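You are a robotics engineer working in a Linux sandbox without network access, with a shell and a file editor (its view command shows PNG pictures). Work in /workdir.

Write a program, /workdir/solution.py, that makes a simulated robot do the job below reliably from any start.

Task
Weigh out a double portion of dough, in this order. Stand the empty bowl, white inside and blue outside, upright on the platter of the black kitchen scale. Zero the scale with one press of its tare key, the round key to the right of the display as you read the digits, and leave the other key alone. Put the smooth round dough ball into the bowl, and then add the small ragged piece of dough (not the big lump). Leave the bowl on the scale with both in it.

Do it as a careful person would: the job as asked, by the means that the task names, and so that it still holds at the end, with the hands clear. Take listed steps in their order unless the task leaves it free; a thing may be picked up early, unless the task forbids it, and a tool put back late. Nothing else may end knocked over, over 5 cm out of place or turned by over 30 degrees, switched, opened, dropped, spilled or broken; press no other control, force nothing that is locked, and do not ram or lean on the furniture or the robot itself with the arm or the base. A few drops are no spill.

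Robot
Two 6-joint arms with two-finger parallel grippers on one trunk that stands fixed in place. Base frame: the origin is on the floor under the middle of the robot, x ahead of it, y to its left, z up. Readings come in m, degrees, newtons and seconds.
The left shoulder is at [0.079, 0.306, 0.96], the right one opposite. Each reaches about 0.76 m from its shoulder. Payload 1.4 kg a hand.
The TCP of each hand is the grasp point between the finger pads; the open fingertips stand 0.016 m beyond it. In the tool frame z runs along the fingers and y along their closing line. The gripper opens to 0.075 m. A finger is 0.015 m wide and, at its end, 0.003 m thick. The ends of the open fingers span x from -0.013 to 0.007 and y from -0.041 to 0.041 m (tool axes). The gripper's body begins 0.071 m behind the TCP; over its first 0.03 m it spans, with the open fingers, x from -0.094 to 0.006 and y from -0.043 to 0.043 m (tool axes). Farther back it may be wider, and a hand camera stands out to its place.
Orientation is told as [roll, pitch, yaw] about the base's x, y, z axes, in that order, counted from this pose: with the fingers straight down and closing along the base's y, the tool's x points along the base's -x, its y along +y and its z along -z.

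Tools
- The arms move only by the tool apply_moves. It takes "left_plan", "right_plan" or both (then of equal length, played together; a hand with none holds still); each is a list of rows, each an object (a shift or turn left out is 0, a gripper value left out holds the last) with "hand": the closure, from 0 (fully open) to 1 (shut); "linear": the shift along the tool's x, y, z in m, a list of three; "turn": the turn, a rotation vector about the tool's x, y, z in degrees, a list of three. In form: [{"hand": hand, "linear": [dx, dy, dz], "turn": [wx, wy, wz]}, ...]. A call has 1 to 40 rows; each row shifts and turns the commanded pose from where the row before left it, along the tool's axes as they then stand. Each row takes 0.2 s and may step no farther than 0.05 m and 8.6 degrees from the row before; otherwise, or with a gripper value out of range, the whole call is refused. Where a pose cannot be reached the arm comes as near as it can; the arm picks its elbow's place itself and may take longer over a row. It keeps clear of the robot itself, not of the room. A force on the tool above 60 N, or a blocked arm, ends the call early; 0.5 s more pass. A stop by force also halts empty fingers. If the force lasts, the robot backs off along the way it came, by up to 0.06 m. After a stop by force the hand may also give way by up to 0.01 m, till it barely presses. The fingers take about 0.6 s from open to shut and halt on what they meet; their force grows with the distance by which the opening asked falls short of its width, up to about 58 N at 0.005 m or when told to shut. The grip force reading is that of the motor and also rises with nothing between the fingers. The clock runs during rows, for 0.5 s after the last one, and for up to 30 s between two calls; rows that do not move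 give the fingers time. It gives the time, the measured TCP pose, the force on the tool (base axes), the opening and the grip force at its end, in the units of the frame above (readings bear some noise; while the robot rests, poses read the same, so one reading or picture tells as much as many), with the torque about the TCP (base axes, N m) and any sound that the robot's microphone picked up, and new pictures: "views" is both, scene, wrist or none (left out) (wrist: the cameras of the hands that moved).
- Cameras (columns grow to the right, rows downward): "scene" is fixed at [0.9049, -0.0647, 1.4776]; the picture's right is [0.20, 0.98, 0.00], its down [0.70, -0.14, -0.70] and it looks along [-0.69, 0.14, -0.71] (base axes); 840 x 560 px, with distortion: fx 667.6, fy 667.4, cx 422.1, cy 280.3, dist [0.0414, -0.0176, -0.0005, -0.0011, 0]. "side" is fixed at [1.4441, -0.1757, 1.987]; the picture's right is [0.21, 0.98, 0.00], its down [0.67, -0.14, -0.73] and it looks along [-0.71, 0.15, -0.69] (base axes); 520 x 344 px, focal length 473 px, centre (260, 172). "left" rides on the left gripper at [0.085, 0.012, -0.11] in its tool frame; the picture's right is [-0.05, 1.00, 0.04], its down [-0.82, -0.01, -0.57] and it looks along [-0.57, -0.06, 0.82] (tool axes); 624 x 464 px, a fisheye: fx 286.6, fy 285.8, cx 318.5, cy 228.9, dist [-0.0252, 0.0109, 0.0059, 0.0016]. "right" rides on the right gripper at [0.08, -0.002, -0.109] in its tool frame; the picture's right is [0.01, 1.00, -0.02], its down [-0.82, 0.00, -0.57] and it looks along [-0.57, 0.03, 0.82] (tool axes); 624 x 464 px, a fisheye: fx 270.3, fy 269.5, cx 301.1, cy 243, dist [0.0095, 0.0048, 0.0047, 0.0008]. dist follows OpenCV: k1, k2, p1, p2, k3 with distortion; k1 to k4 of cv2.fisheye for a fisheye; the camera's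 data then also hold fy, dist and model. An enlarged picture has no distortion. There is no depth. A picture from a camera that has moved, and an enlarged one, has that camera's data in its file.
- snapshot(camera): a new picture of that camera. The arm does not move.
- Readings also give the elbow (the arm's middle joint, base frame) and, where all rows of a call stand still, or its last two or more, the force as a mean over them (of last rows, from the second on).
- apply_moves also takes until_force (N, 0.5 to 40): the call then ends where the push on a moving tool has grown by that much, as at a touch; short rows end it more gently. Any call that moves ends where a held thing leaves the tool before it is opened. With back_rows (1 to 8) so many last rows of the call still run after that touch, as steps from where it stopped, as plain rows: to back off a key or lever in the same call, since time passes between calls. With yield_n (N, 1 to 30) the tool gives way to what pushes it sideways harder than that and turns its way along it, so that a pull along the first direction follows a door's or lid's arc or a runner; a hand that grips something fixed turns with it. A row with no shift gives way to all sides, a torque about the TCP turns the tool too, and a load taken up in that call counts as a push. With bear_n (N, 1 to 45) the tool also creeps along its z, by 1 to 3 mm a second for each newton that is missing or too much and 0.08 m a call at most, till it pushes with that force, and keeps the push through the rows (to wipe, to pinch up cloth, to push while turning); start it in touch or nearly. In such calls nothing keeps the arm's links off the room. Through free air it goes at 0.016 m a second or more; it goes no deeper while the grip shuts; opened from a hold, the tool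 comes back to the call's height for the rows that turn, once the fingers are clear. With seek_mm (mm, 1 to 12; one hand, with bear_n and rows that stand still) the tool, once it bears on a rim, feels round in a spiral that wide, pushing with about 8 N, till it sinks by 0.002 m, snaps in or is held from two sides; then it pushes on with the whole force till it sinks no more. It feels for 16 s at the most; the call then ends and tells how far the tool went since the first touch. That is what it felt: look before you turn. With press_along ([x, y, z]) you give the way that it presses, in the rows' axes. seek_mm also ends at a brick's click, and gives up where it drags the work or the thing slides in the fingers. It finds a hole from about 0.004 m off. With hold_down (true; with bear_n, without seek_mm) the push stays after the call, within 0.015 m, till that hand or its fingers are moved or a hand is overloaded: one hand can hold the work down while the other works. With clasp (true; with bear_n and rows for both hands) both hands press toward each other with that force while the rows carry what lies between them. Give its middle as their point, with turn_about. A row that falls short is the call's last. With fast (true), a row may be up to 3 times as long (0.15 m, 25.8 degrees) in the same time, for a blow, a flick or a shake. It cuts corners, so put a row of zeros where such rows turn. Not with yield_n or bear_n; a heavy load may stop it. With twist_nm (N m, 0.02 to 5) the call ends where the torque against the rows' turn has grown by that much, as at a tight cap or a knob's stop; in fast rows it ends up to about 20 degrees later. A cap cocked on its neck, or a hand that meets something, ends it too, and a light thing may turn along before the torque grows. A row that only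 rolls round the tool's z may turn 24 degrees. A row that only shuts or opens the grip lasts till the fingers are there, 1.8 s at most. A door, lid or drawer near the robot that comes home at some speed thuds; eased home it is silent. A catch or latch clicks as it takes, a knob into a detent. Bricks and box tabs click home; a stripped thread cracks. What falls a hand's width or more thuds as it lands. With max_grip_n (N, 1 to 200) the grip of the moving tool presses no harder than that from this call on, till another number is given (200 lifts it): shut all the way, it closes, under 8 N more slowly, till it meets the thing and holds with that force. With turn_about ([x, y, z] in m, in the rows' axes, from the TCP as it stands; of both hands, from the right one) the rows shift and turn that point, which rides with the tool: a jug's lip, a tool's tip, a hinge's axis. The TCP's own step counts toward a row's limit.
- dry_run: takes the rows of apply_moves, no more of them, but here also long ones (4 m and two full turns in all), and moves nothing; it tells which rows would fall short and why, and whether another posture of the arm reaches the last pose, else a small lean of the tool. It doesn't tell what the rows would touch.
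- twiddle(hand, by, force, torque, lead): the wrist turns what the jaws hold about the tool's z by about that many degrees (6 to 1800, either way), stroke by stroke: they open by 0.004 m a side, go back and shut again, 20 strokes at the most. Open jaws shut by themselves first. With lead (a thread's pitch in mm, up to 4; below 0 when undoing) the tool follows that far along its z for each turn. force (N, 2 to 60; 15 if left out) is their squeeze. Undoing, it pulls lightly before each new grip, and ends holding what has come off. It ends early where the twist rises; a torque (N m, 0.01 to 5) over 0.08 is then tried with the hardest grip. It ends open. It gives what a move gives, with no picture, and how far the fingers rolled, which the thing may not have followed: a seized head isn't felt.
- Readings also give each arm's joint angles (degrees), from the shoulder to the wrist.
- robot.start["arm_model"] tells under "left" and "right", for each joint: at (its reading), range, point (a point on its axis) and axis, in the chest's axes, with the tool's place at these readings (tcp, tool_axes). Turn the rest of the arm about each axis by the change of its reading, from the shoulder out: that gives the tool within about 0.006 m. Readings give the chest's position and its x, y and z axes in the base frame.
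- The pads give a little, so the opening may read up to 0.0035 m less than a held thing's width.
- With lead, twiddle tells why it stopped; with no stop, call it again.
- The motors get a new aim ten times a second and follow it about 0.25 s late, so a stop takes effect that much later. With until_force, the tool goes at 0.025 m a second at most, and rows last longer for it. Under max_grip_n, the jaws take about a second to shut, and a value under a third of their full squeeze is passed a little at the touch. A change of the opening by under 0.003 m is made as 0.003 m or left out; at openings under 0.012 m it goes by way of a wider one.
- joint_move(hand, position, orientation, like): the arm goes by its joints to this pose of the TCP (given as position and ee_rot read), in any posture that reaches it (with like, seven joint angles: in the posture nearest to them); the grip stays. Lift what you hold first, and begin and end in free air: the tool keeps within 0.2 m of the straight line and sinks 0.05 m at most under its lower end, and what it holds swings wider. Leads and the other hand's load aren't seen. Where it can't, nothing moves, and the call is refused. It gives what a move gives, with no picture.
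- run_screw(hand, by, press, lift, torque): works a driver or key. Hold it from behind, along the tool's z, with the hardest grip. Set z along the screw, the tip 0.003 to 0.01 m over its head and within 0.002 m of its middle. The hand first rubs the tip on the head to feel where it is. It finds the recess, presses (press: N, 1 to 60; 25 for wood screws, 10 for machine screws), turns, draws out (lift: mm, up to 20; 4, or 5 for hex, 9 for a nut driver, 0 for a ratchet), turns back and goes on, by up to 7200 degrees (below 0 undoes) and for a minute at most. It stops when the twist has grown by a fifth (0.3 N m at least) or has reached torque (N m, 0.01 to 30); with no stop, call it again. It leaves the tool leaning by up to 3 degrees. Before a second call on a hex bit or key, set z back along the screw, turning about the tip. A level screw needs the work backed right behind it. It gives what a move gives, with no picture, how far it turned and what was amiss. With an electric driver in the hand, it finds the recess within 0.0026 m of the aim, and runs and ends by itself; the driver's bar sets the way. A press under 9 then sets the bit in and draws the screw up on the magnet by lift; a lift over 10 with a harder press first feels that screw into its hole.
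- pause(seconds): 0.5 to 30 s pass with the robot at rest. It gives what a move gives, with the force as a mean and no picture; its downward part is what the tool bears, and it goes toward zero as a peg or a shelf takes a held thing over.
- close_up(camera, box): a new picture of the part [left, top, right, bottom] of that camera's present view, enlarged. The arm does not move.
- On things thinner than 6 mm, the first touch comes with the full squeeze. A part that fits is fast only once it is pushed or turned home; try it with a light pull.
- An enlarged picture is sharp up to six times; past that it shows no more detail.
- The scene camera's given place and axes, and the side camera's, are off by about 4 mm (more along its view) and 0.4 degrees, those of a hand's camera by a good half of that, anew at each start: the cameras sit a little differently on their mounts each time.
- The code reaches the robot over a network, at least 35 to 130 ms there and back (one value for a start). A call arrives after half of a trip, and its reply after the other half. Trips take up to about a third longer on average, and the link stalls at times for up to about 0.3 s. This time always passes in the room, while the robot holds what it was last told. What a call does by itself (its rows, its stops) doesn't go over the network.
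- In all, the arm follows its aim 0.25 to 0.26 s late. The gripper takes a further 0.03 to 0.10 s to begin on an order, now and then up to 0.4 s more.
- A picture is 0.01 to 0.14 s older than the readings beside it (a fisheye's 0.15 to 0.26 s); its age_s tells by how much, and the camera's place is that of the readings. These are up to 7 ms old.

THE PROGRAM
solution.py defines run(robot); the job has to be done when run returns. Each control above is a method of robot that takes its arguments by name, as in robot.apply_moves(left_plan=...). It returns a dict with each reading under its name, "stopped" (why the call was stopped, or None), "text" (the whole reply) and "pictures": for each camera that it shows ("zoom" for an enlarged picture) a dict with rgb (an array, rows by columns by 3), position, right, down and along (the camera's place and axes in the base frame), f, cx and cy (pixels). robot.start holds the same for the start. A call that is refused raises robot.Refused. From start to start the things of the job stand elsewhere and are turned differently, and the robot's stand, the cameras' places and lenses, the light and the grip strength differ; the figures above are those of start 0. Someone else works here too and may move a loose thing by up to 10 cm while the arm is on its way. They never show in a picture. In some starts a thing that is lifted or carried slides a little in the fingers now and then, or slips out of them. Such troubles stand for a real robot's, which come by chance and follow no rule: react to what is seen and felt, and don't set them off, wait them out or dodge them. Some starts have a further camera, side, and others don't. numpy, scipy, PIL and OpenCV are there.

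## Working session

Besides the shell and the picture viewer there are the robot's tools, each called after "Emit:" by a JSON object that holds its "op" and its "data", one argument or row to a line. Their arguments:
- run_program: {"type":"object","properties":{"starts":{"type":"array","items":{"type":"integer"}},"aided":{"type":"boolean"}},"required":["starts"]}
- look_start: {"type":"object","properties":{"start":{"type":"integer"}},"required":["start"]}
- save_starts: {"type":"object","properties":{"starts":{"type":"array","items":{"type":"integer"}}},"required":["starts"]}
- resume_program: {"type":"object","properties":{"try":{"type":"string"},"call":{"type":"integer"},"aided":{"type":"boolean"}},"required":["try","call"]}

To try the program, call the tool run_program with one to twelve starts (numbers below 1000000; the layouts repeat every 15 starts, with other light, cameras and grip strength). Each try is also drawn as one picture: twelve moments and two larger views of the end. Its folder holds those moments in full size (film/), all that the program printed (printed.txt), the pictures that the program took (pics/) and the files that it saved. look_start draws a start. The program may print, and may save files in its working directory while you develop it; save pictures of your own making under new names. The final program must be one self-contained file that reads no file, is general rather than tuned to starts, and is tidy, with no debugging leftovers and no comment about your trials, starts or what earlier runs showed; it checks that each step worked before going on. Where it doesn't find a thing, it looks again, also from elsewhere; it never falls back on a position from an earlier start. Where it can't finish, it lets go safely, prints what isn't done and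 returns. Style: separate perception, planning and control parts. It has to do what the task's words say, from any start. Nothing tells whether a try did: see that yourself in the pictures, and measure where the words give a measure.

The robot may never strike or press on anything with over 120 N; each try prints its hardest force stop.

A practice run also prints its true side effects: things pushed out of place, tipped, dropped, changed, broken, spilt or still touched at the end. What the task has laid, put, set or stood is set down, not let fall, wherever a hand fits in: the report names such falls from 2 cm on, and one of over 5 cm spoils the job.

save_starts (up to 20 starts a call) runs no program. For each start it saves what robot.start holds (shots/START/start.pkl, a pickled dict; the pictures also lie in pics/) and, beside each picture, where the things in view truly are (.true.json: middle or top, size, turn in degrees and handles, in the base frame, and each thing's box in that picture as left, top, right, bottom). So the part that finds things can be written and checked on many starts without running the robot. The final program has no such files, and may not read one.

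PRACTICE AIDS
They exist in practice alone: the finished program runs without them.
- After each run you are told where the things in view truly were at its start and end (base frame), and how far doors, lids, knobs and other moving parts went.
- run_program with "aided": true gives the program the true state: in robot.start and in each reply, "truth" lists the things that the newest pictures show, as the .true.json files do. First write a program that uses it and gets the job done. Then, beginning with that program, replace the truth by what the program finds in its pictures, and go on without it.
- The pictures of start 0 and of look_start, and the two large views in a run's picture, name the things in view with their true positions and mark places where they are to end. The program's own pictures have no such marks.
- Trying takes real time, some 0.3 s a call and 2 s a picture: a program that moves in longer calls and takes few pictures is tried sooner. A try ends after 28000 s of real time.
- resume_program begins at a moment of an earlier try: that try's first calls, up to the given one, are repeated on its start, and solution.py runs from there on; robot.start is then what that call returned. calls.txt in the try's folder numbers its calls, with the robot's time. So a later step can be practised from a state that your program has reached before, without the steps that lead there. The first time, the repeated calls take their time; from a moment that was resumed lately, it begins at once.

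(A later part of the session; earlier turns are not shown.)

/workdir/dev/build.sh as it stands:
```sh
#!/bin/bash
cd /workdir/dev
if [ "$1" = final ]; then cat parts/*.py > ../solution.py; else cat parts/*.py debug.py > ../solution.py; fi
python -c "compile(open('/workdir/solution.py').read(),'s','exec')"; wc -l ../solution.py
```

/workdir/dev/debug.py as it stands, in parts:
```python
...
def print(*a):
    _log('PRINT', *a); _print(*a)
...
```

```bash
cd /workdir/runs/049_start126/pics; python -c "
from PIL import Image
n=['078_left','084_left','113_left','162_left','209_left']
W=Image.new('RGB',(624*3,464*2))
for i,k in enumerate(n):
    W.paste(Image.open(k+'.png'),(624*(i%3),464*(i//3)))
W.save('/workdir/view/a.png')"
```

```text
(no output)
```

View /workdir/view/a.png

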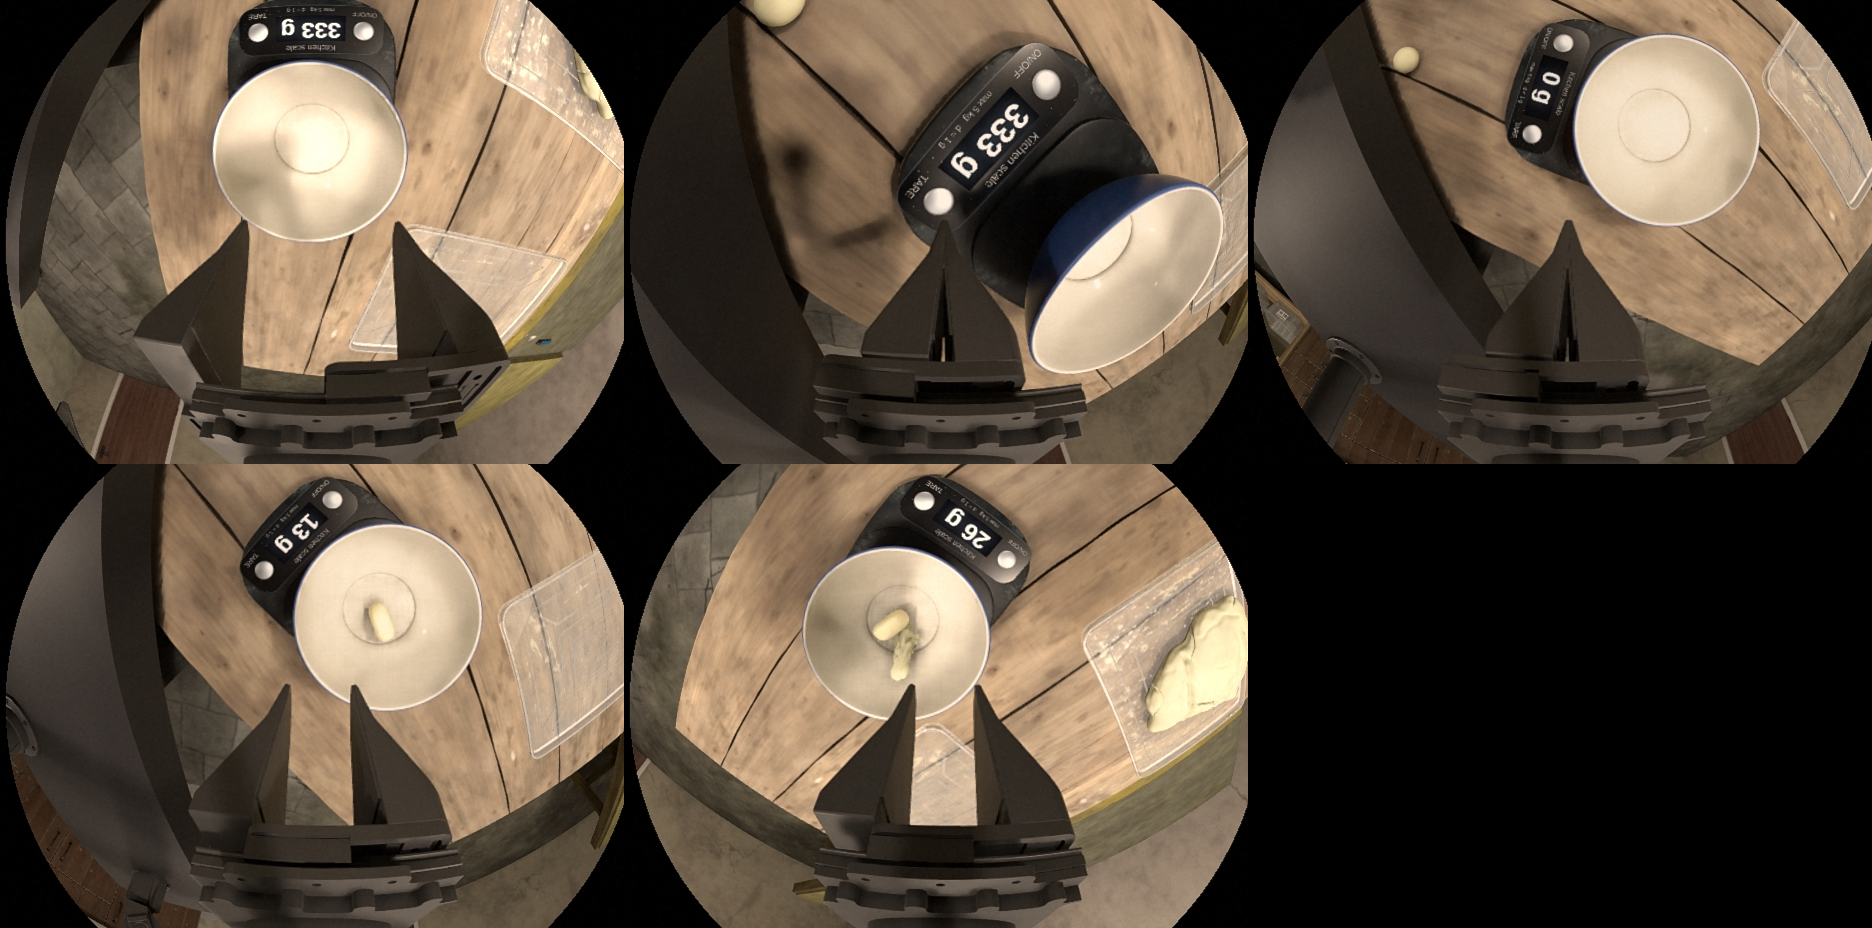

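View /workdir/runs/049_start122/film.png

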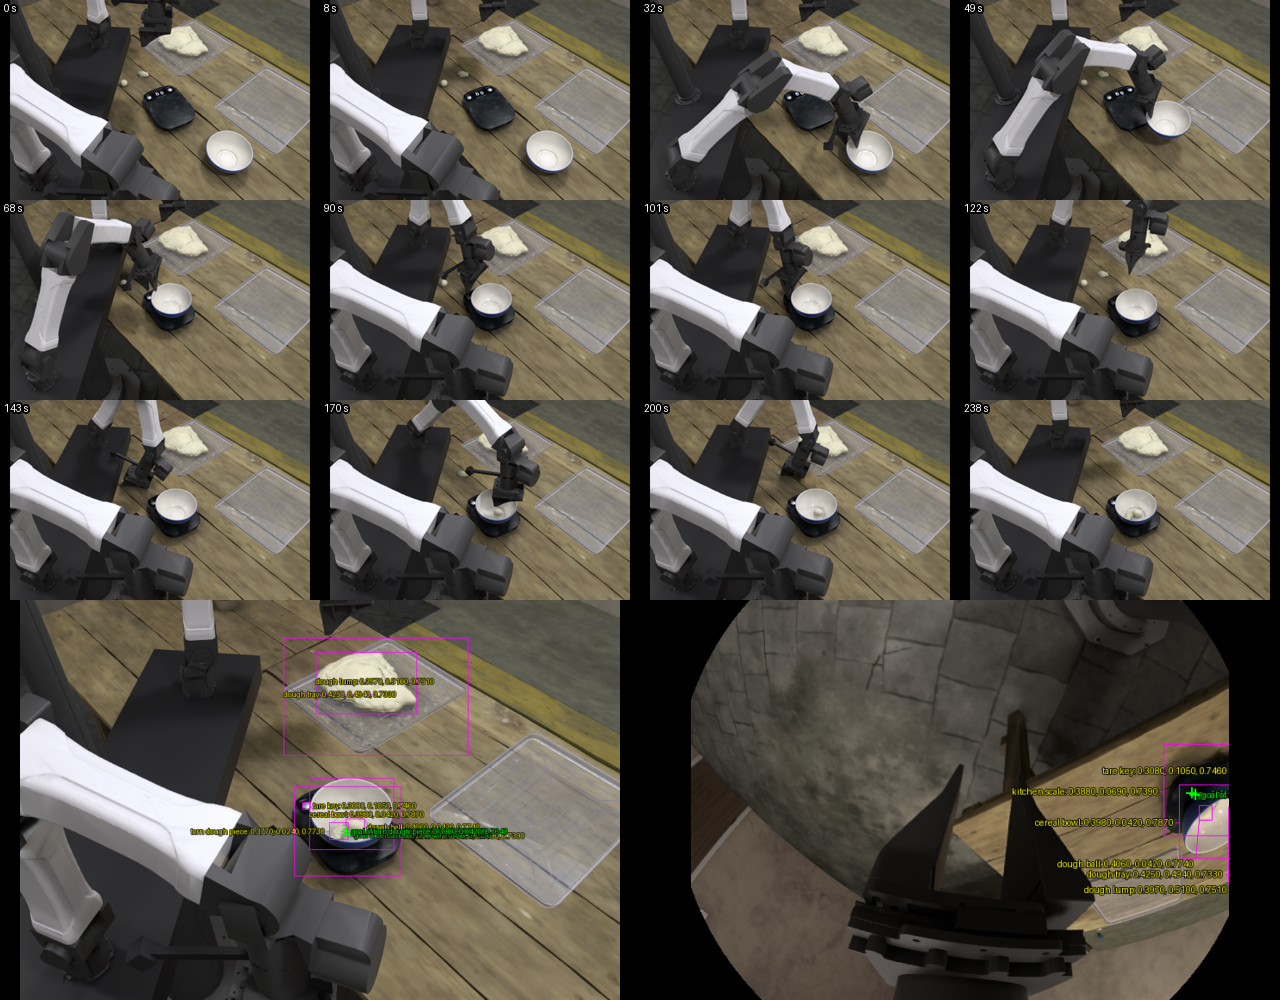

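```bash
cd /workdir/dev; cp /workdir/solution.py good5.py; rm -rf parts_bak6; cp -r parts parts_bak6; cat parts/60_arm.py; cat debug.py; cat lg.sh; sed -n 1,75p parts/00_head.py
```

```text
# ---------------------------------------------------------------- control

@dataclass
class Load:
    """What a hand holds."""
    shape: np.ndarray  # spheres in the tool frame
    weight: float
    taken_at: np.ndarray  # the posture in which it was taken


class Arm:
    """Moves one soft arm and keeps track of where its hand truly is."""

    FRICTION = np.radians([0.2, 0.75, 0.35, 0.25, 0.35, 0.45])  # how far each joint trails its aim
    STIFFNESS = np.array([70, 70, 70, 15, 14, 8])  # N m for each radian
    TOLERANCE = np.radians([0.15, 0.15, 0.15, 0.25, 0.25, 0.6])

    def __init__(self, robot, name):
        self.robot, self.name = robot, name
        side = 1 if name == "left" else -1
        self.model = ArmModel(side)
        self.read(robot.start)
        self.home = np.radians([15 * side, 7, 98, 73, 0, 15 * side])  # high, and out of the other arm's way
        self.aim, self.aim_known = self.q, False
        self.lead = np.array([-self.FRICTION, self.FRICTION])  # learnt for either way of turning
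        self.mount, self.mount_score = np.zeros(3), 0.35
        self.camera = self.in_tool_frame(robot.start["pictures"][name])
        self.load = None

    def read(self, reply):
        self.reply = reply
        self.as_read = (np.array(reply[f"{self.name}_position"], float),
                        Rotation.from_euler("xyz", reply[f"{self.name}_ee_rot"], degrees=True).as_matrix()
                        @ FINGERS_DOWN)
        self.q = self.model.kinematics.inverse(*self.as_read)
        self.gap, self.grip = reply[f"{self.name}_finger_gap"], reply[f"{self.name}_grip_force"]

    def send(self, rows, **options):
        self.read(self.robot.apply_moves(**{f"{self.name}_plan": rows}, **options))
        if self.reply["stopped"]:
            self.aim = self.q
        if self.reply["stopped"] or "out of reach" in self.reply["text"]:
            self.aim_known = False

    @property
    def pose(self):
        return self.model.pose(self.q)

    def in_tool_frame(self, picture):
        view, (p, R) = View(picture), self.as_read
        view.p, view.R = (view.p - p) @ R, R.T @ view.R
        if self.mount_score < 0.55 and self.gap > 0.035:
            mount, score = fit_mount(view, self.gap)
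            if score > self.mount_score:
                self.mount, self.mount_score = mount, score
        view.p = view.p + self.mount
        return without_gripper(view, self.gap)

    def look(self, table, survey=False):
        """A new view of the hand's camera, at its true place; and whether the table's grain confirmed that place."""
        self.send([{}], views="wrist")
        self.camera = self.in_tool_frame(self.reply["pictures"][self.name])
        p, R = self.pose
        expected = copy.copy(self.camera)
        expected.p, expected.R, expected.pivot = p + R @ self.camera.p, R @ self.camera.R, p
        for span in np.radians([2.5, 8] if self.model.sightings else [8]):
            view = copy.copy(expected)
            area, covariance = table.register(view, span, survey)
            true_R = view.R @ self.camera.R.T
            true_p = view.p - true_R @ self.camera.p
            if area > 0.22 * span and norm(true_p - p) < 0.012 + 0.15 * span:
                to_tcp = np.eye(6)
                to_tcp[:3, 3:] = np.cross(np.eye(3), true_p - view.p).T
                self.model.learn(self.q, true_p, true_R, to_tcp @ covariance @ to_tcp.T)
                return view, True
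        return expected, False

    def relax(self):
        """Sets the arm's aim to where it stands."""
        stand = self.q
        with contextlib.suppress(self.robot.Refused):
            self.read(self.robot.joint_move(hand=self.name, position=self.reply[f"{self.name}_position"],
                                            orientation=self.reply[f"{self.name}_ee_rot"],
                                            like=self.reply[f"{self.name}_joint angles"]))
            self.aim, self.aim_known = stand, True

    def rows_through(self, aims):
        p, R = self.model.kinematics.forward(np.asarray(aims))
        shifts = (np.diff(p, axis=0)[:, None] @ R[:-1])[:, 0]
        turns = np.degrees(turn_of(R[:-1].transpose(0, 2, 1) @ R[1:]))
        return [{"linear": s.tolist(), "turn": t.tolist()} for s, t in zip(shifts, turns)]

    def allowed(self, aims):
        """The aims up to the first that the robot's guard bars. A hand that is too near already steps out at once."""
        text = self.robot.dry_run(**{f"{self.name}_plan": self.rows_through([self.aim, *aims])})["text"]
        short = re.search(r"short: rows? (\d+)", text)
        if not short or int(short[1]) > 1:
            return aims[:int(short[1]) - 1] if short else aims
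        if len(aims) > 1 and self.within_pace([self.aim, aims[1]], 0.025):
            return self.allowed(aims[1:])
        return []

    def within_pace(self, aims, pace):
        return all(norm(row["linear"]) <= pace and norm(row["turn"]) <= 220 * pace for row in self.rows_through(aims))

    def play(self, corners, paces):
        """Leads the aim through these postures at so many m a row, as far as the robot's own guard lets it go."""
        aims = [self.aim]
        for corner, pace in zip(corners, paces):
            count = 1
            while not self.within_pace(np.linspace(aims[-1], corner, count + 1), pace):
                count += 1
            aims += list(np.linspace(aims[-1], corner, count + 1)[1:])
        heavy = self.load and self.load.weight > 0
        most = 3 if heavy else 40  # in short calls, a load that slides is noticed at once
        for first in range(1, len(aims), most):
            wanted, gap = aims[first:first + most], self.gap
            allowed = [self.aim, *self.allowed(wanted)]
            self.aim = allowed[-1]
            self.send(self.rows_through(allowed) if len(allowed) > 1 else [{}])
            stopped = self.reply["stopped"]
            if stopped:
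                raise (Slipped if "held thing" in stopped else Trouble)(stopped)
            if heavy and abs(self.gap - gap) > 0.0015:
                raise Slipped("the load slid in the fingers")
            if allowed[-1] is not wanted[-1]:
                break

    def sag(self, q):
        """How far the load pulls each joint from its aim."""
        if not self.load:
            return np.zeros(6)
        p, R = self.model.kinematics.forward(q + 1e-4 * np.eye(7, 6))
        heights = (p + R @ self.load.shape[:, :3].mean(0))[:, 2]
        return -self.load.weight * (heights[:6] - heights[6]) / 1e-4 / self.STIFFNESS

    def leading(self, start, end, aim):
        """The aims that just overcome friction and sag at the start and at the end of a move."""
        moving = np.abs(end - start) > self.TOLERANCE
        leads = self.lead - self.sag(end)
        lead = np.where(end > start, leads[1], leads[0])
        resting = np.clip(aim, *(end + leads))
        return [np.where(moving, start + lead, resting), np.where(moving, end + lead, resting)]

    def follow(self, path, paces):
        if not self.aim_known:
            self.relax()
        corners, aims = [self.q, *path], [self.aim]
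        for start, end in zip(corners, path):
            aims += self.leading(start, end, aims[-1])
        self.play(aims[1:], [pace for pair in zip([0.012] * len(path), paces) for pace in pair])
        if norm(self.model.pose(path[-1])[0] - self.pose[0]) > 0.03:
            self.play([self.q - self.sag(self.q)], [0.012])
            raise Trouble(f"the {self.name} arm was held up on its way")
        lag = np.clip(self.aim + self.sag(self.q) - self.q, -3 * self.FRICTION, 3 * self.FRICTION)
        for k, way in enumerate((-1, 1)):
            moved = way * (corners[-1] - corners[-2]) > self.TOLERANCE
            band = np.clip(way * (lag - self.lead[1 - k]), self.FRICTION, 2.5 * self.FRICTION)
            self.lead[k, moved], self.lead[1 - k, moved] = lag[moved], (lag - way * band)[moved]

    def settle(self, q, within):
        """Works off what friction and sag leave of the way to q."""
        for _ in range(3):
            if norm(self.model.pose(q)[0] - self.pose[0]) > within:
                self.follow([q], [0.01])

    def travel(self, planner, q, within=0.005):
        path = planner.route(self.q, q)
        lengths = norm(np.diff(self.model.pose(np.array([self.q, *path]))[0], axis=0))
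        self.follow(path, np.clip(lengths / 4, 0.008, 0.02 if planner.laden else 0.03))
        self.settle(q, within)

    def shift(self, by):
        p, R = self.pose
        q = self.model.joints(p + by, R)
        self.follow([q], [0.008])
        self.settle(q, 0.006)

    def sink(self, depth, step):
        """Lowers the aim step by step; yields how far it lies below the hand once that has come to a stand."""
        start, (p, R) = self.q, self.pose
        way = self.model.joints(p - 0.01 * UP, R) - start
        aim = self.leading(start, start + way, self.aim)[0]
        for sunk in np.arange(step, depth, step):
            before = self.pose[0][2]
            self.play([aim + way * sunk / 0.01], [0.005])
            now = self.pose[0][2]
            yield now - (p[2] - sunk) if before - now < 0.4 * step else 0.0

    def set_gap(self, gap, force=200):
        self.send([{"hand": float(np.clip(1 - gap / FULL_GAP, 0, 1))}], max_grip_n=force)
        if force < 200:
            self.send([{}, {}])

    def let_go(self):
        """Takes the push off the load, then opens the fingers."""
        self.load = None
        with contextlib.suppress(Slipped):
            self.play([self.q], [0.004])
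        self.set_gap(RELEASE_GAP)

    def mean_grip(self):
        forces = []
        for _ in range(4):
            self.send([{}])
            forces.append(self.grip)
        return np.mean(forces)

    def feels_dough(self):
        """Whether the fingers bear on something, if need be after closing a little farther."""
        if self.mean_grip() < DOUGH_GRIP_N and self.gap > 0.0125:
            self.set_gap(self.gap - 0.0031)
        return self.mean_grip() > DOUGH_GRIP_N / 2

    def squeeze(self, gap):
        """Closes on dough in small steps, past this opening and on till it bears up; gives whether it does."""
        self.set_gap(gap + 0.011)
        force = 0.0
        for _ in range(14):
            self.set_gap(self.gap - 0.0031)
            if self.gap < gap:
                self.set_gap(self.gap)  # dough doesn't spring back, so the fingers must not give up any overshoot
                force = self.mean_grip()
                if force > DOUGH_GRIP_N or self.gap < 0.0125:
                    break
        return force > DOUGH_GRIP_N / 2




# ---- development only
import pickle, time, traceback
np.set_printoptions(suppress=True, linewidth=200, precision=4)
_LOG = open('log.txt', 'w'); _V = []; _T = {}; _ST = {'t': 0, 'n': 0}
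def _log(*a):
    _LOG.write('%5.1f #%d ' % (_ST['t'], _ST['n']) + ' '.join(str(x) for x in a) + '\n'); _LOG.flush()
_print = print
def print(*a):
    _log('PRINT', *a); _print(*a)
class _Spy:
    def __init__(s, r):
        s.r = r; s.start = r.start; s.Refused = r.Refused; s.note(r.start)
    def note(s, rep):
        _ST['t'] = rep.get('time_s', _ST['t'])
        for t in rep.get('truth') or []:
            o = _T.get(t['name']); _T[t['name']] = t
            if o and 'centre' in t and norm(np.subtract(t['centre'], o['centre'])) > .0025: _log('   truth moved', t['name'], t['centre'], t.get('tilt'))
            if t['name'].endswith('key') and abs(t['now']) > 1e-4: _log('   key', t['name'], t['now'])
    def __getattr__(s, k):
        def f(**kw):
            rep = getattr(s.r, k)(**kw); _ST['n'] += 1; s.note(rep)
            extra = [l for l in rep['text'].split('\n') if not l.startswith(('left_', 'right_', 'chest', 'time_s'))]
            if k in ('apply_moves', 'joint_move') and (rep['stopped'] or any(w in ' '.join(extra) for w in ('short', 'sound', 'thud', 'click'))): _log('   TEXT', extra)
            if k == 'dry_run' and 'short' in rep['text']: _log('   DRY', rep['text'][:200])
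            return rep
        return f
def _wrap(c, n, after):
    g = getattr(c, n)
    def f(*a, **k):
        t = time.process_time(); r = g(*a, **k); after(r, time.process_time() - t, *a, **k); return r
    setattr(c, n, f)
def _mm(v): return (np.asarray(v) * 1e3).round(1)
_wrap(Table, 'register', lambda r, t, s, v, span, *a, **k: _ST.update(area=r[0]))
def _lk(r, t, s, *a, **k):
    v = copy.copy(r[0]); v.rgb = cv2.imencode('.png', v.rgb.astype(np.uint8))[1]; v.free = cv2.imencode('.png', v.free)[1]
    _V.append(dict(view=v.__dict__, truth=copy.deepcopy(_T), pose=s.pose, q=s.q, offsets=s.model.offsets, cam=(s.camera.p, s.camera.R), gap=s.gap, z=a[0].z, t=_ST['t'], step=_ST.get('step'), room={k: getattr(x, '__dict__', x) for k, x in _ST['job'].room.__dict__.items()}))
    _log('look', len(_V) - 1, s.name, 'ok' if r[1] else 'NOT REGISTERED', 'area %.3f' % _ST['area'], 'jump', _mm(s.pose[0] - r[0].pivot), 'tcp', _mm(s.pose[0] - [0, 0, a[0].z]), 'cpu %.1f' % t)
_wrap(Arm, 'look', _lk)
_N = dict(bowl='cereal bowl', scale='tare key', ball='dough ball', piece='torn dough piece')
def _fd(r, t, s, kind, view, *a, **k):
    p = None if r is None else r.tare_key if kind == 'scale' else place_of(r)
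    _log('find', kind, 'hand' if view.fisheye else 'scene', 'NONE' if r is None else '%s err %s score %.2f' % (_mm(p), _mm(p - _T[_N[kind]]['centre']) if _N[kind] in _T else '', r.score), 'cpu %.1f' % t)
_wrap(Job, 'find', _fd)
_wrap(Job, '__init__', lambda r, t, s, *a: _ST.update(job=s))
_wrap(Planner, 'best', lambda r, t, s, *a, **k: _log('plan', a[-1], np.degrees(r).round().astype(int), 'ypr', Rotation.from_matrix(s.model.pose(r)[1] @ FINGERS_DOWN).as_euler('ZYX', degrees=True).round().astype(int), 'clear', _mm(s.clearances(r)).round().astype(int), 'cpu %.1f' % t))
_wrap(Planner, 'route', lambda r, t, s, *a: _log('route', len(r), 'cpu %.1f' % t))
_wrap(Arm, 'travel', lambda r, t, s, pl, q, *a, **k: _log('arrived', _mm(s.pose[0] - s.model.pose(q)[0]), 'F', s.reply[s.name + '_force'], 'gap', s.gap, s.grip))
_wrap(Arm, 'set_gap', lambda r, t, s, *a, **k: _log('grip', s.gap, s.reply[s.name + '_grip_force']))
_F = []; _G = []
_wrap(Arm, 'send', lambda r, t, s, rows, **k: _G.append((s.name, _ST['t'], s.gap, s.grip, bool(s.load), any('hand' in x for x in rows), min([norm(s.pose[0] - _T[n]['centre']) for n in ('dough ball', 'torn dough piece') if n in _T] + [9]))))
_wrap(Arm, 'play', lambda r, t, s, *a: _F.append((s.name, _ST['t'], s.aim.copy(), s.q.copy(), s.gap)))
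def _fo(r, t, s, path, *a):
    if _ST.get('step') == 'draw_out':
        p, R = s.pose; _log('  at tip', _mm(p + R @ [-.005, 0, TIP_Z] - [0, 0, _ST['job'].table.z]), 'miss', _mm(p - s.model.pose(path[-1])[0]), 'F', s.reply[s.name + '_force'], 'ball', _T.get('dough ball', {}).get('centre'))
_wrap(Arm, 'follow', _fo)
_sink = Arm.sink
def _s(s, *a, **k):
    for x in _sink(s, *a, **k):
        _log('sink', _mm(x), _mm(s.pose[0]), s.reply[s.name + '_force']); yield x
Arm.sink = _s
def _wf(n, after):
    g = globals()[n]
    def f(*a, **k):
        r = g(*a, **k); after(r, *a, **k); return r
    globals()[n] = f
_wf('fit_held_rim', lambda f, v, b, *a: _log('held', _mm(b.rim), b.axis.round(3), f and (_mm(f.rim - b.rim).tolist(), f.axis.round(3).tolist(), round(float(f.score), 2))))
_wf('depth_in_pads', lambda r, p: np.ndim(p) == 1 and _log('depth', _mm(r), _mm(p)))
_wf('tens_change', lambda r, *a: _log('tens_change %.2f' % r))
_wf('shows_one_digit', lambda r, *a: _log('one_digit', r))
_wf('bowl_contents', lambda r, *a: _log('contents', r[0], _mm(r[1])))
_wrap(Job, 'scene_view', lambda r, t, s: _log('scene view'))
for _n in ('place_bowl', 'tare', 'add_dough', 'withdraw', 'put_back', 'release', 'readings', 'search', 'take_dough', 'put_dough', 'press_key', 'draw_out', 'pinch_dough', 'look_over'):
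    def _pre(n=_n, g=getattr(Job, _n)):
        def f(s, *a, **k):
            _ST['step'] = n; _log('==', n, *[x for x in a if isinstance(x, str)]); return g(s, *a, **k)
        setattr(Job, n, f)
    _pre()
_run = run
def run(robot):
    try: _run(_Spy(robot))
    except Exception as e: print('EXC', repr(e)); _log(traceback.format_exc())
    pickle.dump(_G, open('grip.pkl', 'wb')); pickle.dump(_F, open('joints.pkl', 'wb')); pickle.dump(_V, open('views.pkl', 'wb'))
#!/bin/bash
# lg.sh start from_time to_time
d=$(ls -d /workdir/runs/*_start$1 | tail -1)
awk -v a=${2:-0} -v b=${3:-9999} '$1>=a && $1<=b' $d/log.txt | grep -v " route \|scene view" | sed -e 's/ cpu [0-9.]*//' -e 's/\[ */[/g' -e 's/  */ /g' -e 's/ F \[[^]]*\]//' -e "s/\"[a-z]* joints allow[^\"]*\", //" | cut -c1-170
"""Weigh out a double portion of dough: bowl on the scale, tare, dough ball in, ragged piece in.

Perception finds the hands' true places by matching their pictures to the table's grain in the
scene picture, and the things by their shapes. Planning picks grasps and paths that keep the hand
clear of the robot's own beam and of the things. Control moves the soft arms and checks each step.
"""
import contextlib
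import copy
import itertools
import re
from dataclasses import dataclass, replace

import cv2
import numpy as np
from scipy.linalg import block_diag
from scipy.optimize import least_squares
from scipy.spatial.transform import Rotation

# The robot: the beam that carries both arms, and the fingers (tool frame).
BEAM_LOW, BEAM_HIGH = np.array([-0.08, -0.43, 0.80]), np.array([0.16, 0.43, 0.86])
ROBOT_POSTS = [((0.0, 0.0, 0.0), 0.07), ((0.06, 0.3, 0.86), 0.06), ((0.06, -0.3, 0.86), 0.06)]  # foot, radius
GUARD_MARGIN = 0.005  # how far the robot's own guard keeps the hand from the beam
FULL_GAP, RELEASE_GAP = 0.075, 0.03
TIP_Z = 0.016
FINGER_SECTIONS = [(TIP_Z, -0.005, 0.003), (-0.011, -0.026, 0.007), (-0.048, -0.072, 0.022),
                   (-0.053, -0.09, 0.024), (-0.071, -0.09, 0.022)]  # z, x of the slanted edge, thickness
FINGER_OUTLINE = [((0.0076, 0.0214, -0.0467), (0.0076, 0.0064, -0.0107)),
                  ((0.0076, 0.0064, -0.0107), (0.0076, 0.0027, 0.0123)),
                  ((-0.0044, 0.0, 0.0133), (-0.0114, -0.0003, 0.0033)),
                  ((-0.0114, -0.0003, 0.0033), (-0.0644, 0.0045, -0.0447))]  # the edges that its camera sees
WORK_MIDDLE = np.array([0.37, 0.1])  # the middle of the space before the robot

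# Nominal sizes in m. The table's height is only the first guess of a measurement.
TABLE_GUESS = 0.72
BOWL_RADIUS, BOWL_HEIGHT, BOWL_FLOOR = 0.0745, 0.068, 0.011
SCALE_HALF = np.array([0.080, 0.106])
DISPLAY_TO_MIDDLE, DISPLAY_TO_PLATTER = 0.075, 0.103
PLATTER_HEIGHT, KEY_HEIGHT, KEY_RADIUS, KEY_SIDE = 0.028, 0.022, 0.009, 0.047
BALL_RADIUS, PIECE_HEIGHT = 0.0125, 0.018
DISPLAY_STEP = 0.0004  # a pixel of the display's picture
TENS_SPAN = (-0.023, -0.014)  # where the tens stand, from the display's middle

# How things are taken and pressed.
PINCH_LEAN, PINCH_DEPTH, PINCH_GAP, BOWL_GRIP_N = np.radians(20), 0.016, 0.04, 60
KEY_HOVER, KEY_TRAVEL = 0.006, 0.002
DOUGH_GRIP_Z, DOUGH_GRIP_N = 0.008, 0.6
DOUGH_GAPS = {"ball": (0.041, 0.0215), "piece": (0.05, 0.018)}  # round it, and the widest that holds it
```

```bash
cd /workdir/dev; ./build.sh
```

```text
1924 ../solution.py
```

Emit:
{"op": "run_program", "data": {
  "starts": [122,126],
  "aided": true
}}

```text
start 122: the program ran to its end; ended at 222 s after 161 calls; force stops 0; side effects: none; picture: runs/050_start122/film.png
truly, at the start (base frame, m): cereal bowl middle [0.583, -0.106, 0.759], turned 115.0 degrees; scale platter top [0.384, 0.07, 0.753], turned -147.0 degrees; tare key middle [0.288, 0.13, 0.746], slid to -0.0 (shut 0.0, open 0.002); dough ball middle [0.169, 0.208, 0.737]; torn dough piece middle [0.242, 0.276, 0.733]; power key middle [0.366, 0.182, 0.746], slid to -0.0 (shut 0.0, open 0.002); kitchen scale middle [0.367, 0.095, 0.739], turned -147.0 degrees; dough lump middle [0.397, 0.51, 0.751]; dough tray middle [0.425, 0.494, 0.733], turned 136.0 degrees
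truly, at the end (base frame, m): cereal bowl middle [0.381, 0.069, 0.787], turned 124.0 degrees; scale platter top [0.384, 0.07, 0.753], turned -147.0 degrees; tare key middle [0.288, 0.13, 0.746], slid to -0.0 (shut 0.0, open 0.002); dough ball middle [0.389, 0.069, 0.774]; torn dough piece middle [0.373, 0.042, 0.772]; dough lump middle [0.397, 0.51, 0.751]; dough tray middle [0.425, 0.494, 0.733], turned 136.0 degrees; power key middle [0.366, 0.182, 0.746], slid to -0.0 (shut 0.0, open 0.002); kitchen scale middle [0.367, 0.095, 0.739], turned -147.0 degrees
truly, parts that move: tare key slides from 0 (shut) to 2 (open) mm: -0 at the start, -0 to 1.5 on the way, -0 at the end; power key slides from 0 (shut) to 2 (open) mm: -0 at the start, -0 to -0 on the way, -0 at the end
Done: the bowl stands on the zeroed scale with both portions of dough in it.

start 126: the program ran to its end; ended at 231 s after 178 calls; force stops 0; side effects: none; picture: runs/050_start126/film.png
truly, at the start (base frame, m): cereal bowl middle [0.522, -0.174, 0.752], turned 125.0 degrees; scale platter top [0.351, 0.112, 0.745], turned -130.0 degrees; tare key middle [0.242, 0.143, 0.739], slid to -0.0 (shut 0.0, open 0.002); dough ball middle [0.156, 0.272, 0.73]; torn dough piece middle [0.238, 0.328, 0.725]; power key middle [0.302, 0.215, 0.739], slid to -0.0 (shut 0.0, open 0.002); kitchen scale middle [0.328, 0.132, 0.732], turned -130.0 degrees
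truly, at the end (base frame, m): cereal bowl middle [0.359, 0.111, 0.779], turned 171.0 degrees; scale platter top [0.357, 0.11, 0.745], turned -129.0 degrees; tare key middle [0.247, 0.14, 0.739], slid to -0.0 (shut 0.0, open 0.002); dough ball middle [0.362, 0.1, 0.767]; torn dough piece middle [0.384, 0.125, 0.766]; power key middle [0.307, 0.212, 0.739], slid to -0.0 (shut 0.0, open 0.002); dough lump middle [0.425, 0.537, 0.744]; dough tray middle [0.45, 0.517, 0.726], turned 127.0 degrees; kitchen scale middle [0.334, 0.129, 0.732], turned -129.0 degrees
truly, parts that move: tare key slides from 0 (shut) to 2 (open) mm: -0 at the start, -0 to 0.8 on the way, -0 at the end; power key slides from 0 (shut) to 2 (open) mm: -0 at the start, -0 to -0 on the way, -0 at the end
Done: the bowl stands on the zeroed scale with both portions of dough in it.
```

```bash
cd /workdir/runs; for s in 122 126; do awk '/== press_key/{f=1} /== readings/{if(f)exit} f' 050_start$s/log.txt | cut -c1-190; echo; done; sed -n 68,108p 049_start122/calls.txt | tr '\n' ';'; cd ../dev; sed -n '/^class Kinematics/,/^def finger_points/p' parts/*.py | head -130
```

```text
 80.2 #63 == press_key
 82.5 #64 grip 0.0 42.0
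 82.5 #64 plan press the key [-27  19 141  13  -1 -82] ypr [ 55   0 -12] clear [ 27  39 136   5  59  21 113 103  57  58  82  86] cpu 1.0
 82.5 #64 route 3 cpu 0.6
 88.1 #66 arrived [-2.5 -0.4 -0.2] F [-0.5, 0.5, 2.0] gap 0.0 41.9
 88.9 #67 look 7 left ok area 0.027 jump [-2.6  1.9  0.3] tcp [281.7 140.8  63.2] cpu 0.8
 88.9 #67 find scale hand [289.4 134.8 743.3] err [ 1.4  4.8 -2.7] score 1.84 cpu 0.0
 88.9 #67 plan press the key [-28  19 141  12  -2 -87] ypr [ 59   0 -12] clear [ 27  38 133   5  60  21 113 100  57  70  82  77] cpu 1.0
 88.9 #67 route 1 cpu 0.0
 92.3 #69 arrived [ 0.1 -0.1 -0.6] F [-1.2, 2.0, 2.2] gap 0.0 42.0
 93.3 #71 sink 0.0 [287.5 136.  762.8] [1.8, 0.8, 1.6]
 94.2 #73    key tare key 0.0003
 94.2 #73 sink 0.0 [287.9 135.8 761.3] [1.5, 0.9, 3.3]
 94.2 #74    key tare key 0.0003
 95.2 #75    key tare key 0.0015
 95.2 #75    TEXT ["left joints allow a turn about the tool's z of: [220.0, -20.0]", 'heard: click']
 95.2 #75 sink 0.0 [287.8 135.9 760.2] [-0.4, 1.8, 3.9]
 95.2 #76    key tare key 0.0015
 96.1 #77    key tare key 0.0015
 96.1 #77 sink 3.6 [287.8 135.9 760. ] [0.4, 1.7, 6.5]
 96.1 #78    key tare key 0.0015

 76.6 #67 == press_key
 79.2 #68 grip 0.0 43.3
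 79.2 #68 plan press the key [-52  19 139  18  -8  35] ypr [-90   0   9] clear [ 28  28 106   6  75  19 134 153  60  42  83  87] cpu 1.0
 79.2 #68 route 3 cpu 0.6
 85.5 #70 arrived [-1.9  1.2 -0.9] F [1.5, 0.7, 1.9] gap 0.0 42.8
 86.3 #71 look 7 left ok area 0.033 jump [-0.8 -2.6  1.9] tcp [235.6 141.9  64.7] cpu 0.8
 86.3 #71 find scale hand [238.2 145.9 740.4] err [-3.8  2.9  1.4] score 2.09 cpu 0.0
 86.3 #71 plan press the key [-46  11 152   1  -1  30] ypr [-80 -16  10] clear [ 27  25  78   5  77  21  97 121  57  33  84  55] cpu 1.0
 86.3 #71 route 1 cpu 0.0
 91.4 #73 arrived [-0.2 -1.8  0.7] F [-1.0, -1.3, -0.1] gap 0.0 42.9
 92.4 #75 sink 0.0 [234.5 143.7 760.8] [-0.3, 0.2, 2.6]
 93.2 #77 sink 0.0 [234.8 143.7 759.6] [0.0, -0.8, 3.4]
 94.0 #79 sink 0.0 [234.1 144.5 757.8] [-0.9, -0.9, 2.9]
 94.9 #81 sink 0.0 [233.8 144.4 755.2] [-0.2, 0.4, 1.7]
 95.7 #83 sink 1.1 [234.2 144.4 754.8] [-1.7, -0.5, 6.1]
 96.5 #85 sink 3.0 [234.5 144.2 754.7] [-1.3, 1.0, 8.4]
 97.5 #87    truth moved tare key [0.244, 0.141, 0.738] None
 97.5 #87    key tare key 0.0006
 97.5 #87    TEXT ["left joints allow a turn about the tool's z of: [20.0, -10.0]", 'heard: click']
 97.5 #87 sink 0.0 [235.7 142.8 753.7] [-4.1, 4.0, 13.4]
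 97.5 #88    key tare key 0.0006
 98.3 #89    key tare key 0.0008
 98.3 #89 sink 5.7 [237.4 142.5 753.4] [-2.6, 2.0, 14.4]
 98.3 #90    key tare key 0.0008

68 89.6 s apply_moves;69 90.4 s apply_moves;70 92.5 s dry_run;71 93.9 s apply_moves;72 94.0 s dry_run;73 94.8 s apply_moves;74 95.0 s dry_run;75 95.8 s apply_moves;76 95.9 s dry_run;77 96.8 s apply_moves;78 96.9 s dry_run;79 97.8 s apply_moves;80 97.9 s dry_run;81 98.7 s apply_moves;82 98.8 s dry_run;83 99.6 s apply_moves;84 99.8 s dry_run;85 100.6 s apply_moves;86 100.7 s dry_run;87 101.5 s apply_moves;88 101.6 s dry_run;89 102.5 s apply_moves;90 102.6 s dry_run;91 103.4 s apply_moves;92 103.5 s dry_run;93 104.3 s apply_moves;94 104.4 s dry_run;95 105.3 s apply_moves;96 105.4 s dry_run;97 106.2 s apply_moves;98 106.3 s dry_run;99 107.2 s apply_moves;100 107.3 s dry_run;101 108.1 s apply_moves;102 108.2 s dry_run;103 109.0 s apply_moves;104 109.2 s dry_run;105 110.0 s apply_moves;106 110.1 s dry_run;107 110.9 s apply_moves;108 111.0 s dry_run;class Kinematics:
    """One arm as its motors read it: a turning shoulder, three parallel joints, a wrist pitch and a roll."""

    SHOULDER, UPPER, FORE, LAST, BEND = 0.02, 0.264, 0.25224, 0.074, np.radians(13.76)
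    WRIST_TO_TCP = np.array([0.044, 0.0, 0.1663])

    def __init__(self, side):
        self.base = np.array([0.06, 0.3 * side, 0.9601])
        self.low = np.radians([-148, -88, 25, -88, -88, -118])
        self.high = np.radians([148, 118, 175, 88, 88, 118])

    def forward(self, q):
        upper = q[..., 1]
        fore, last = upper + q[..., 2] - self.BEND, upper + q[..., 2] + q[..., 3]
        out = self.SHOULDER + self.UPPER * np.sin(upper) + self.FORE * np.sin(fore) + self.LAST * np.sin(last)
        up = self.UPPER * np.cos(upper) + self.FORE * np.cos(fore) + self.LAST * np.cos(last)
        R = rot(2, q[..., 0]) @ rot(1, last) @ rot(0, q[..., 4]) @ rot(2, q[..., 5])
        return self.base + out[..., None] * heading(q[..., 0]) + up[..., None] * UP + R @ self.WRIST_TO_TCP, R

    def inverse(self, p, R):
        """The joint angles for a pose; one out of reach gives angles beyond the limits."""
        wrist = p - R @ self.WRIST_TO_TCP - self.base
        pan = np.arctan2(wrist[..., 1], wrist[..., 0])
        M = rot(2, -pan) @ R
        last = np.arctan2(M[..., 0, 2], M[..., 2, 2]) % (2 * np.pi)
        out = norm(wrist[..., :2]) - self.SHOULDER - self.LAST * np.sin(last)
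        up = wrist[..., 2] - self.LAST * np.cos(last)
        fold = np.arccos(np.clip((out ** 2 + up ** 2 - self.UPPER ** 2 - self.FORE ** 2)
                                 / (2 * self.UPPER * self.FORE), -1, 1))
        upper = np.arctan2(out, up) - np.arctan2(self.FORE * np.sin(fold), self.UPPER + self.FORE * np.cos(fold))
        elbow = fold + self.BEND
        return np.stack([pan, upper, elbow, last - upper - elbow, -np.arcsin(np.clip(M[..., 1, 2], -1, 1)),
                         np.arctan2(M[..., 1, 0], M[..., 1, 1])], -1)

    def margin(self, q):
        return np.minimum(q - self.low, self.high - q).min(-1)


class ArmModel:
    """Where the hand truly is at given readings: offsets of the joints and of the base, fitted to its sightings."""

    SPREAD = np.array([0.01] + [0.05] * 5 + [0.005] * 3 + [0.005] * 3)
    PLAY = np.array([0.002] * 3 + [0.007] * 3)

    def __init__(self, side):
        self.kinematics = Kinematics(side)
        self.offsets = np.zeros(12)
        self.sightings = []

    def pose(self, q, offsets=None):
        offsets = self.offsets if offsets is None else offsets
        p, R = self.kinematics.forward(q + offsets[:6])
        base, lean = self.kinematics.base, turn(offsets[9:])
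        return (p - base) @ lean.T + base + offsets[6:9], lean @ R

    def joints(self, p, R):
        base, lean = self.kinematics.base, turn(self.offsets[9:])
        return self.kinematics.inverse((p - base - self.offsets[6:9]) @ lean + base, lean.T @ R) - self.offsets[:6]

    def margin(self, q):
        return np.minimum(self.kinematics.margin(q), self.kinematics.margin(q + self.offsets[:6]))

    def learn(self, q, p, R, covariance):
        """Takes in that the hand was seen at p, R. The newest sighting counts most, as the joints have play."""
        self.sightings.append((q, p, R, covariance))
        qs, ps, Rs, covariances = map(np.array, zip(*self.sightings[-12:]))
        age = np.arange(len(qs))[::-1, None, None]
        weights = np.linalg.inv(np.linalg.cholesky(covariances + (0.03 + age) * np.diag(self.PLAY ** 2)))

        def misses(offsets):
            p, R = self.pose(qs, offsets)
            miss = np.c_[p - ps, turn_of(R @ Rs.transpose(0, 2, 1))]
            return np.r_[(weights @ miss[..., None]).ravel(), offsets / self.SPREAD]

        self.offsets = least_squares(misses, self.offsets, x_scale=self.SPREAD).x


# ---------------------------------------------------------------- planning

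class Trouble(Exception):
    """A step that didn't work out."""


class NoRoom(Trouble):
    """A pose that the hand can't get to."""


class NotFound(Trouble):
    """A thing that no camera sees from anywhere."""


class Slipped(Trouble):
    """A held thing was felt to move in the fingers or to leave them."""


@dataclass
class Room:
    """What is known of the things on the table."""
    table_z: float
    scale: Scale = None
    bowl: Bowl = None
    ball: Dough = None
    piece: Dough = None

    def distances(self, points):
        """The distances from points to each thing that is known."""
        found = []
        if self.scale:
            found.append(scale_distance(points, self.scale))
            found.append(norm(points - self.scale.point(-KEY_SIDE, 0)) - KEY_RADIUS - 0.004)
        if self.bowl:
            out, up = norm((points - self.bowl.rim)[..., :2]), points[..., 2] - self.bowl.rim[2]
            found.append(np.where(up > 0, np.hypot(out - self.bowl.radius + 0.001, up),
                                  np.abs(np.hypot(out, up - 0.01) - self.bowl.radius)) - 0.003)
        for dough in filter(None, (self.ball, self.piece)):
            local = (points - dough.middle) @ rot(2, dough.angle)
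            half = np.array([dough.length / 2, dough.width / 2, norm(dough.middle - dough.foot) + 0.001])
            found.append(norm(local) * (1 - 1 / (norm(local / half) + 1e-9)))
        return found


def surroundings(middle, radius):
    return circle_points(middle, UP, radius, 4)[0]


def search_spots(near):
    """A grid of places over the space that the hands reach, the nearest first."""
    grid = np.stack(combinations([0.12, 0.3, 0.48], np.linspace(-0.5, 0.5, 6)), -1)
    return grid[np.argsort(norm(grid - near))]
```

```bash
cd /workdir; sed -n 60,72p runs/049_start122/calls.txt | tr '\n' ';'; echo; sed -n 108,126p runs/049_start122/calls.txt | tr '\n' ';'; cat > solution.py <<'E'
def run(robot):
    def show(r):
        print([l for l in r["text"].split("\n") if l.startswith(("left_pos","left_force","left_ee","heard","time"))], [(t["name"], t.get("centre"), t.get("now")) for t in r.get("truth") or [] if t["name"]=="tare key"])
    show(robot.start)
    show(robot.apply_moves(left_plan=[{}], views="wrist"))
E
```

```text
60 69.1 s apply_moves;61 70.4 s dry_run;62 76.4 s apply_moves;63 78.0 s dry_run;64 80.6 s apply_moves;65 81.4 s apply_moves;66 83.9 s apply_moves;67 85.8 s dry_run;68 89.6 s apply_moves;69 90.4 s apply_moves;70 92.5 s dry_run;71 93.9 s apply_moves;72 94.0 s dry_run;
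108 111.0 s dry_run;109 111.9 s apply_moves;110 112.0 s dry_run;111 114.0 s apply_moves;112 116.6 s dry_run;113 121.6 s apply_moves;114 122.4 s apply_moves;115 124.8 s apply_moves;116 126.0 s dry_run;117 127.8 s apply_moves;118 128.7 s apply_moves;119 131.2 s dry_run;120 134.0 s apply_moves;121 134.8 s apply_moves;122 135.8 s snapshot;123 137.2 s dry_run;124 139.3 s apply_moves;125 140.3 s apply_moves;126 141.7 s apply_moves;
```

Emit:
{"op": "resume_program", "data": {
  "try": "049_start122",
  "call": 71,
  "aided": true
}}

```text
start 122: the program ran to its end; ended at 95 s after 1 calls; force stops 0; side effects: none; picture: runs/051_start122/film.png
truly, at the start (base frame, m): cereal bowl middle [0.583, -0.106, 0.759], turned 115.0 degrees; scale platter top [0.384, 0.07, 0.753], turned -147.0 degrees; tare key middle [0.288, 0.13, 0.746], slid to -0.0 (shut 0.0, open 0.002); dough ball middle [0.169, 0.208, 0.737]; torn dough piece middle [0.242, 0.276, 0.733]; power key middle [0.366, 0.182, 0.746], slid to -0.0 (shut 0.0, open 0.002); kitchen scale middle [0.367, 0.095, 0.739], turned -147.0 degrees; dough lump middle [0.397, 0.51, 0.751]; dough tray middle [0.425, 0.494, 0.733], turned 136.0 degrees
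truly, at the end (base frame, m): cereal bowl middle [0.38, 0.071, 0.787], turned 129.0 degrees; scale platter top [0.384, 0.07, 0.753], turned -147.0 degrees; tare key middle [0.288, 0.13, 0.746], slid to -0.0 (shut 0.0, open 0.002); dough ball middle [0.169, 0.208, 0.737]; torn dough piece middle [0.242, 0.276, 0.733]; power key middle [0.366, 0.182, 0.746], slid to -0.0 (shut 0.0, open 0.002); kitchen scale middle [0.367, 0.095, 0.739], turned -147.0 degrees; dough tray middle [0.425, 0.494, 0.733], turned 136.0 degrees; dough lump middle [0.397, 0.51, 0.751]
truly, parts that move: tare key slides from 0 (shut) to 2 (open) mm: -0 at the start, -0 to -0 on the way, -0 at the end; power key slides from 0 (shut) to 2 (open) mm: -0 at the start, -0 to -0 on the way, -0 at the end
['time_s: 93.9', 'left_position: [0.2884, 0.135, 0.7623]', 'left_ee_rot: [-8.1, -1.7, 57.9]', 'left_force: [1.3, 0.7, 2.1]'] [('tare key', [0.288, 0.13, 0.746], -0.0)]
['time_s: 94.7', 'left_position: [0.2884, 0.135, 0.7623]', 'left_ee_rot: [-8.1, -1.7, 57.9]', 'left_force: [1.2, 1.3, 1.5]'] [('tare key', [0.288, 0.13, 0.746], -0.0)]
```

Emit:
{"op": "resume_program", "data": {
  "try": "049_start122",
  "call": 79,
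  "aided": true
}}

```text
start 122: the program ran to its end; ended at 99 s after 1 calls; force stops 0; side effects: scale tare is still touched; picture: runs/052_start122/film.png
truly, at the start (base frame, m): cereal bowl middle [0.583, -0.106, 0.759], turned 115.0 degrees; scale platter top [0.384, 0.07, 0.753], turned -147.0 degrees; tare key middle [0.288, 0.13, 0.746], slid to -0.0 (shut 0.0, open 0.002); dough ball middle [0.169, 0.208, 0.737]; torn dough piece middle [0.242, 0.276, 0.733]; power key middle [0.366, 0.182, 0.746], slid to -0.0 (shut 0.0, open 0.002); kitchen scale middle [0.367, 0.095, 0.739], turned -147.0 degrees; dough lump middle [0.397, 0.51, 0.751]; dough tray middle [0.425, 0.494, 0.733], turned 136.0 degrees
truly, at the end (base frame, m): cereal bowl middle [0.38, 0.071, 0.787], turned 129.0 degrees; scale platter top [0.384, 0.07, 0.753], turned -147.0 degrees; tare key middle [0.288, 0.13, 0.744], slid to 0.0015 (shut 0.0, open 0.002); dough ball middle [0.169, 0.208, 0.737]; torn dough piece middle [0.242, 0.276, 0.733]; kitchen scale middle [0.367, 0.095, 0.739], turned -147.0 degrees; power key middle [0.366, 0.182, 0.746], slid to -0.0 (shut 0.0, open 0.002); dough tray middle [0.425, 0.494, 0.733], turned 136.0 degrees; dough lump middle [0.397, 0.51, 0.751]
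truly, parts that move: tare key slides from 0 (shut) to 2 (open) mm: -0 at the start, -0 to 1.5 on the way, 1.5 at the end; power key slides from 0 (shut) to 2 (open) mm: -0 at the start, -0 to -0 on the way, -0 at the end
['time_s: 97.8', 'left_position: [0.2878, 0.1341, 0.7561]', 'left_ee_rot: [-8.1, -1.7, 58.0]', 'left_force: [-0.1, 1.4, 3.9]'] [('tare key', [0.288, 0.13, 0.744], 0.0015)]
['time_s: 98.6', 'left_position: [0.2878, 0.1341, 0.7561]', 'left_ee_rot: [-8.1, -1.7, 58.0]', 'left_force: [-0.1, 2.1, 3.5]'] [('tare key', [0.288, 0.13, 0.744], 0.0015)]
```

```bash
cd /workdir; cat > solution.py <<'E'
def run(robot):
    def show(r):
        print([l for l in r["text"].split("\n") if not l.startswith(("left_j","left_e","left_m","left_g","left_fi","right","chest"))], [(t.get("now")) for t in r.get("truth") or [] if t["name"]=="tare key"])
    show(robot.start)
    show(robot.dry_run(left_plan=[{}]))
    show(robot.apply_moves(left_plan=[{}], views="wrist"))
E
```

```text
(no output)
```

Emit:
{"op": "resume_program", "data": {
  "try": "049_start122",
  "call": 75,
  "aided": true
}}

```text
start 122: the program ran to its end; ended at 97 s after 2 calls; force stops 0; side effects: none; picture: runs/053_start122/film.png
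truly, at the start (base frame, m): cereal bowl middle [0.583, -0.106, 0.759], turned 115.0 degrees; scale platter top [0.384, 0.07, 0.753], turned -147.0 degrees; tare key middle [0.288, 0.13, 0.746], slid to -0.0 (shut 0.0, open 0.002); dough ball middle [0.169, 0.208, 0.737]; torn dough piece middle [0.242, 0.276, 0.733]; power key middle [0.366, 0.182, 0.746], slid to -0.0 (shut 0.0, open 0.002); kitchen scale middle [0.367, 0.095, 0.739], turned -147.0 degrees; dough lump middle [0.397, 0.51, 0.751]; dough tray middle [0.425, 0.494, 0.733], turned 136.0 degrees
truly, at the end (base frame, m): cereal bowl middle [0.38, 0.071, 0.787], turned 129.0 degrees; scale platter top [0.384, 0.07, 0.753], turned -147.0 degrees; tare key middle [0.288, 0.13, 0.746], slid to -0.0 (shut 0.0, open 0.002); dough ball middle [0.169, 0.208, 0.737]; torn dough piece middle [0.242, 0.276, 0.733]; kitchen scale middle [0.367, 0.095, 0.739], turned -147.0 degrees; power key middle [0.366, 0.182, 0.746], slid to -0.0 (shut 0.0, open 0.002); dough tray middle [0.425, 0.494, 0.733], turned 136.0 degrees; dough lump middle [0.397, 0.51, 0.751]
truly, parts that move: tare key slides from 0 (shut) to 2 (open) mm: -0 at the start, -0 to -0 on the way, -0 at the end; power key slides from 0 (shut) to 2 (open) mm: -0 at the start, -0 to -0 on the way, -0 at the end
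['time_s: 95.8', 'left_position: [0.288, 0.1341, 0.7584]', 'left_force: [1.4, 0.7, 2.1]', "left joints allow a turn about the tool's z of: [220.0, -30.0]"] [-0.0]
['every row is in reach'] [-0.0]
['time_s: 96.7', 'left_position: [0.288, 0.1341, 0.7585]', 'left_force: [1.5, 1.3, 1.5]', "left joints allow a turn about the tool's z of: [220.0, -30.0]"] [-0.0]
```

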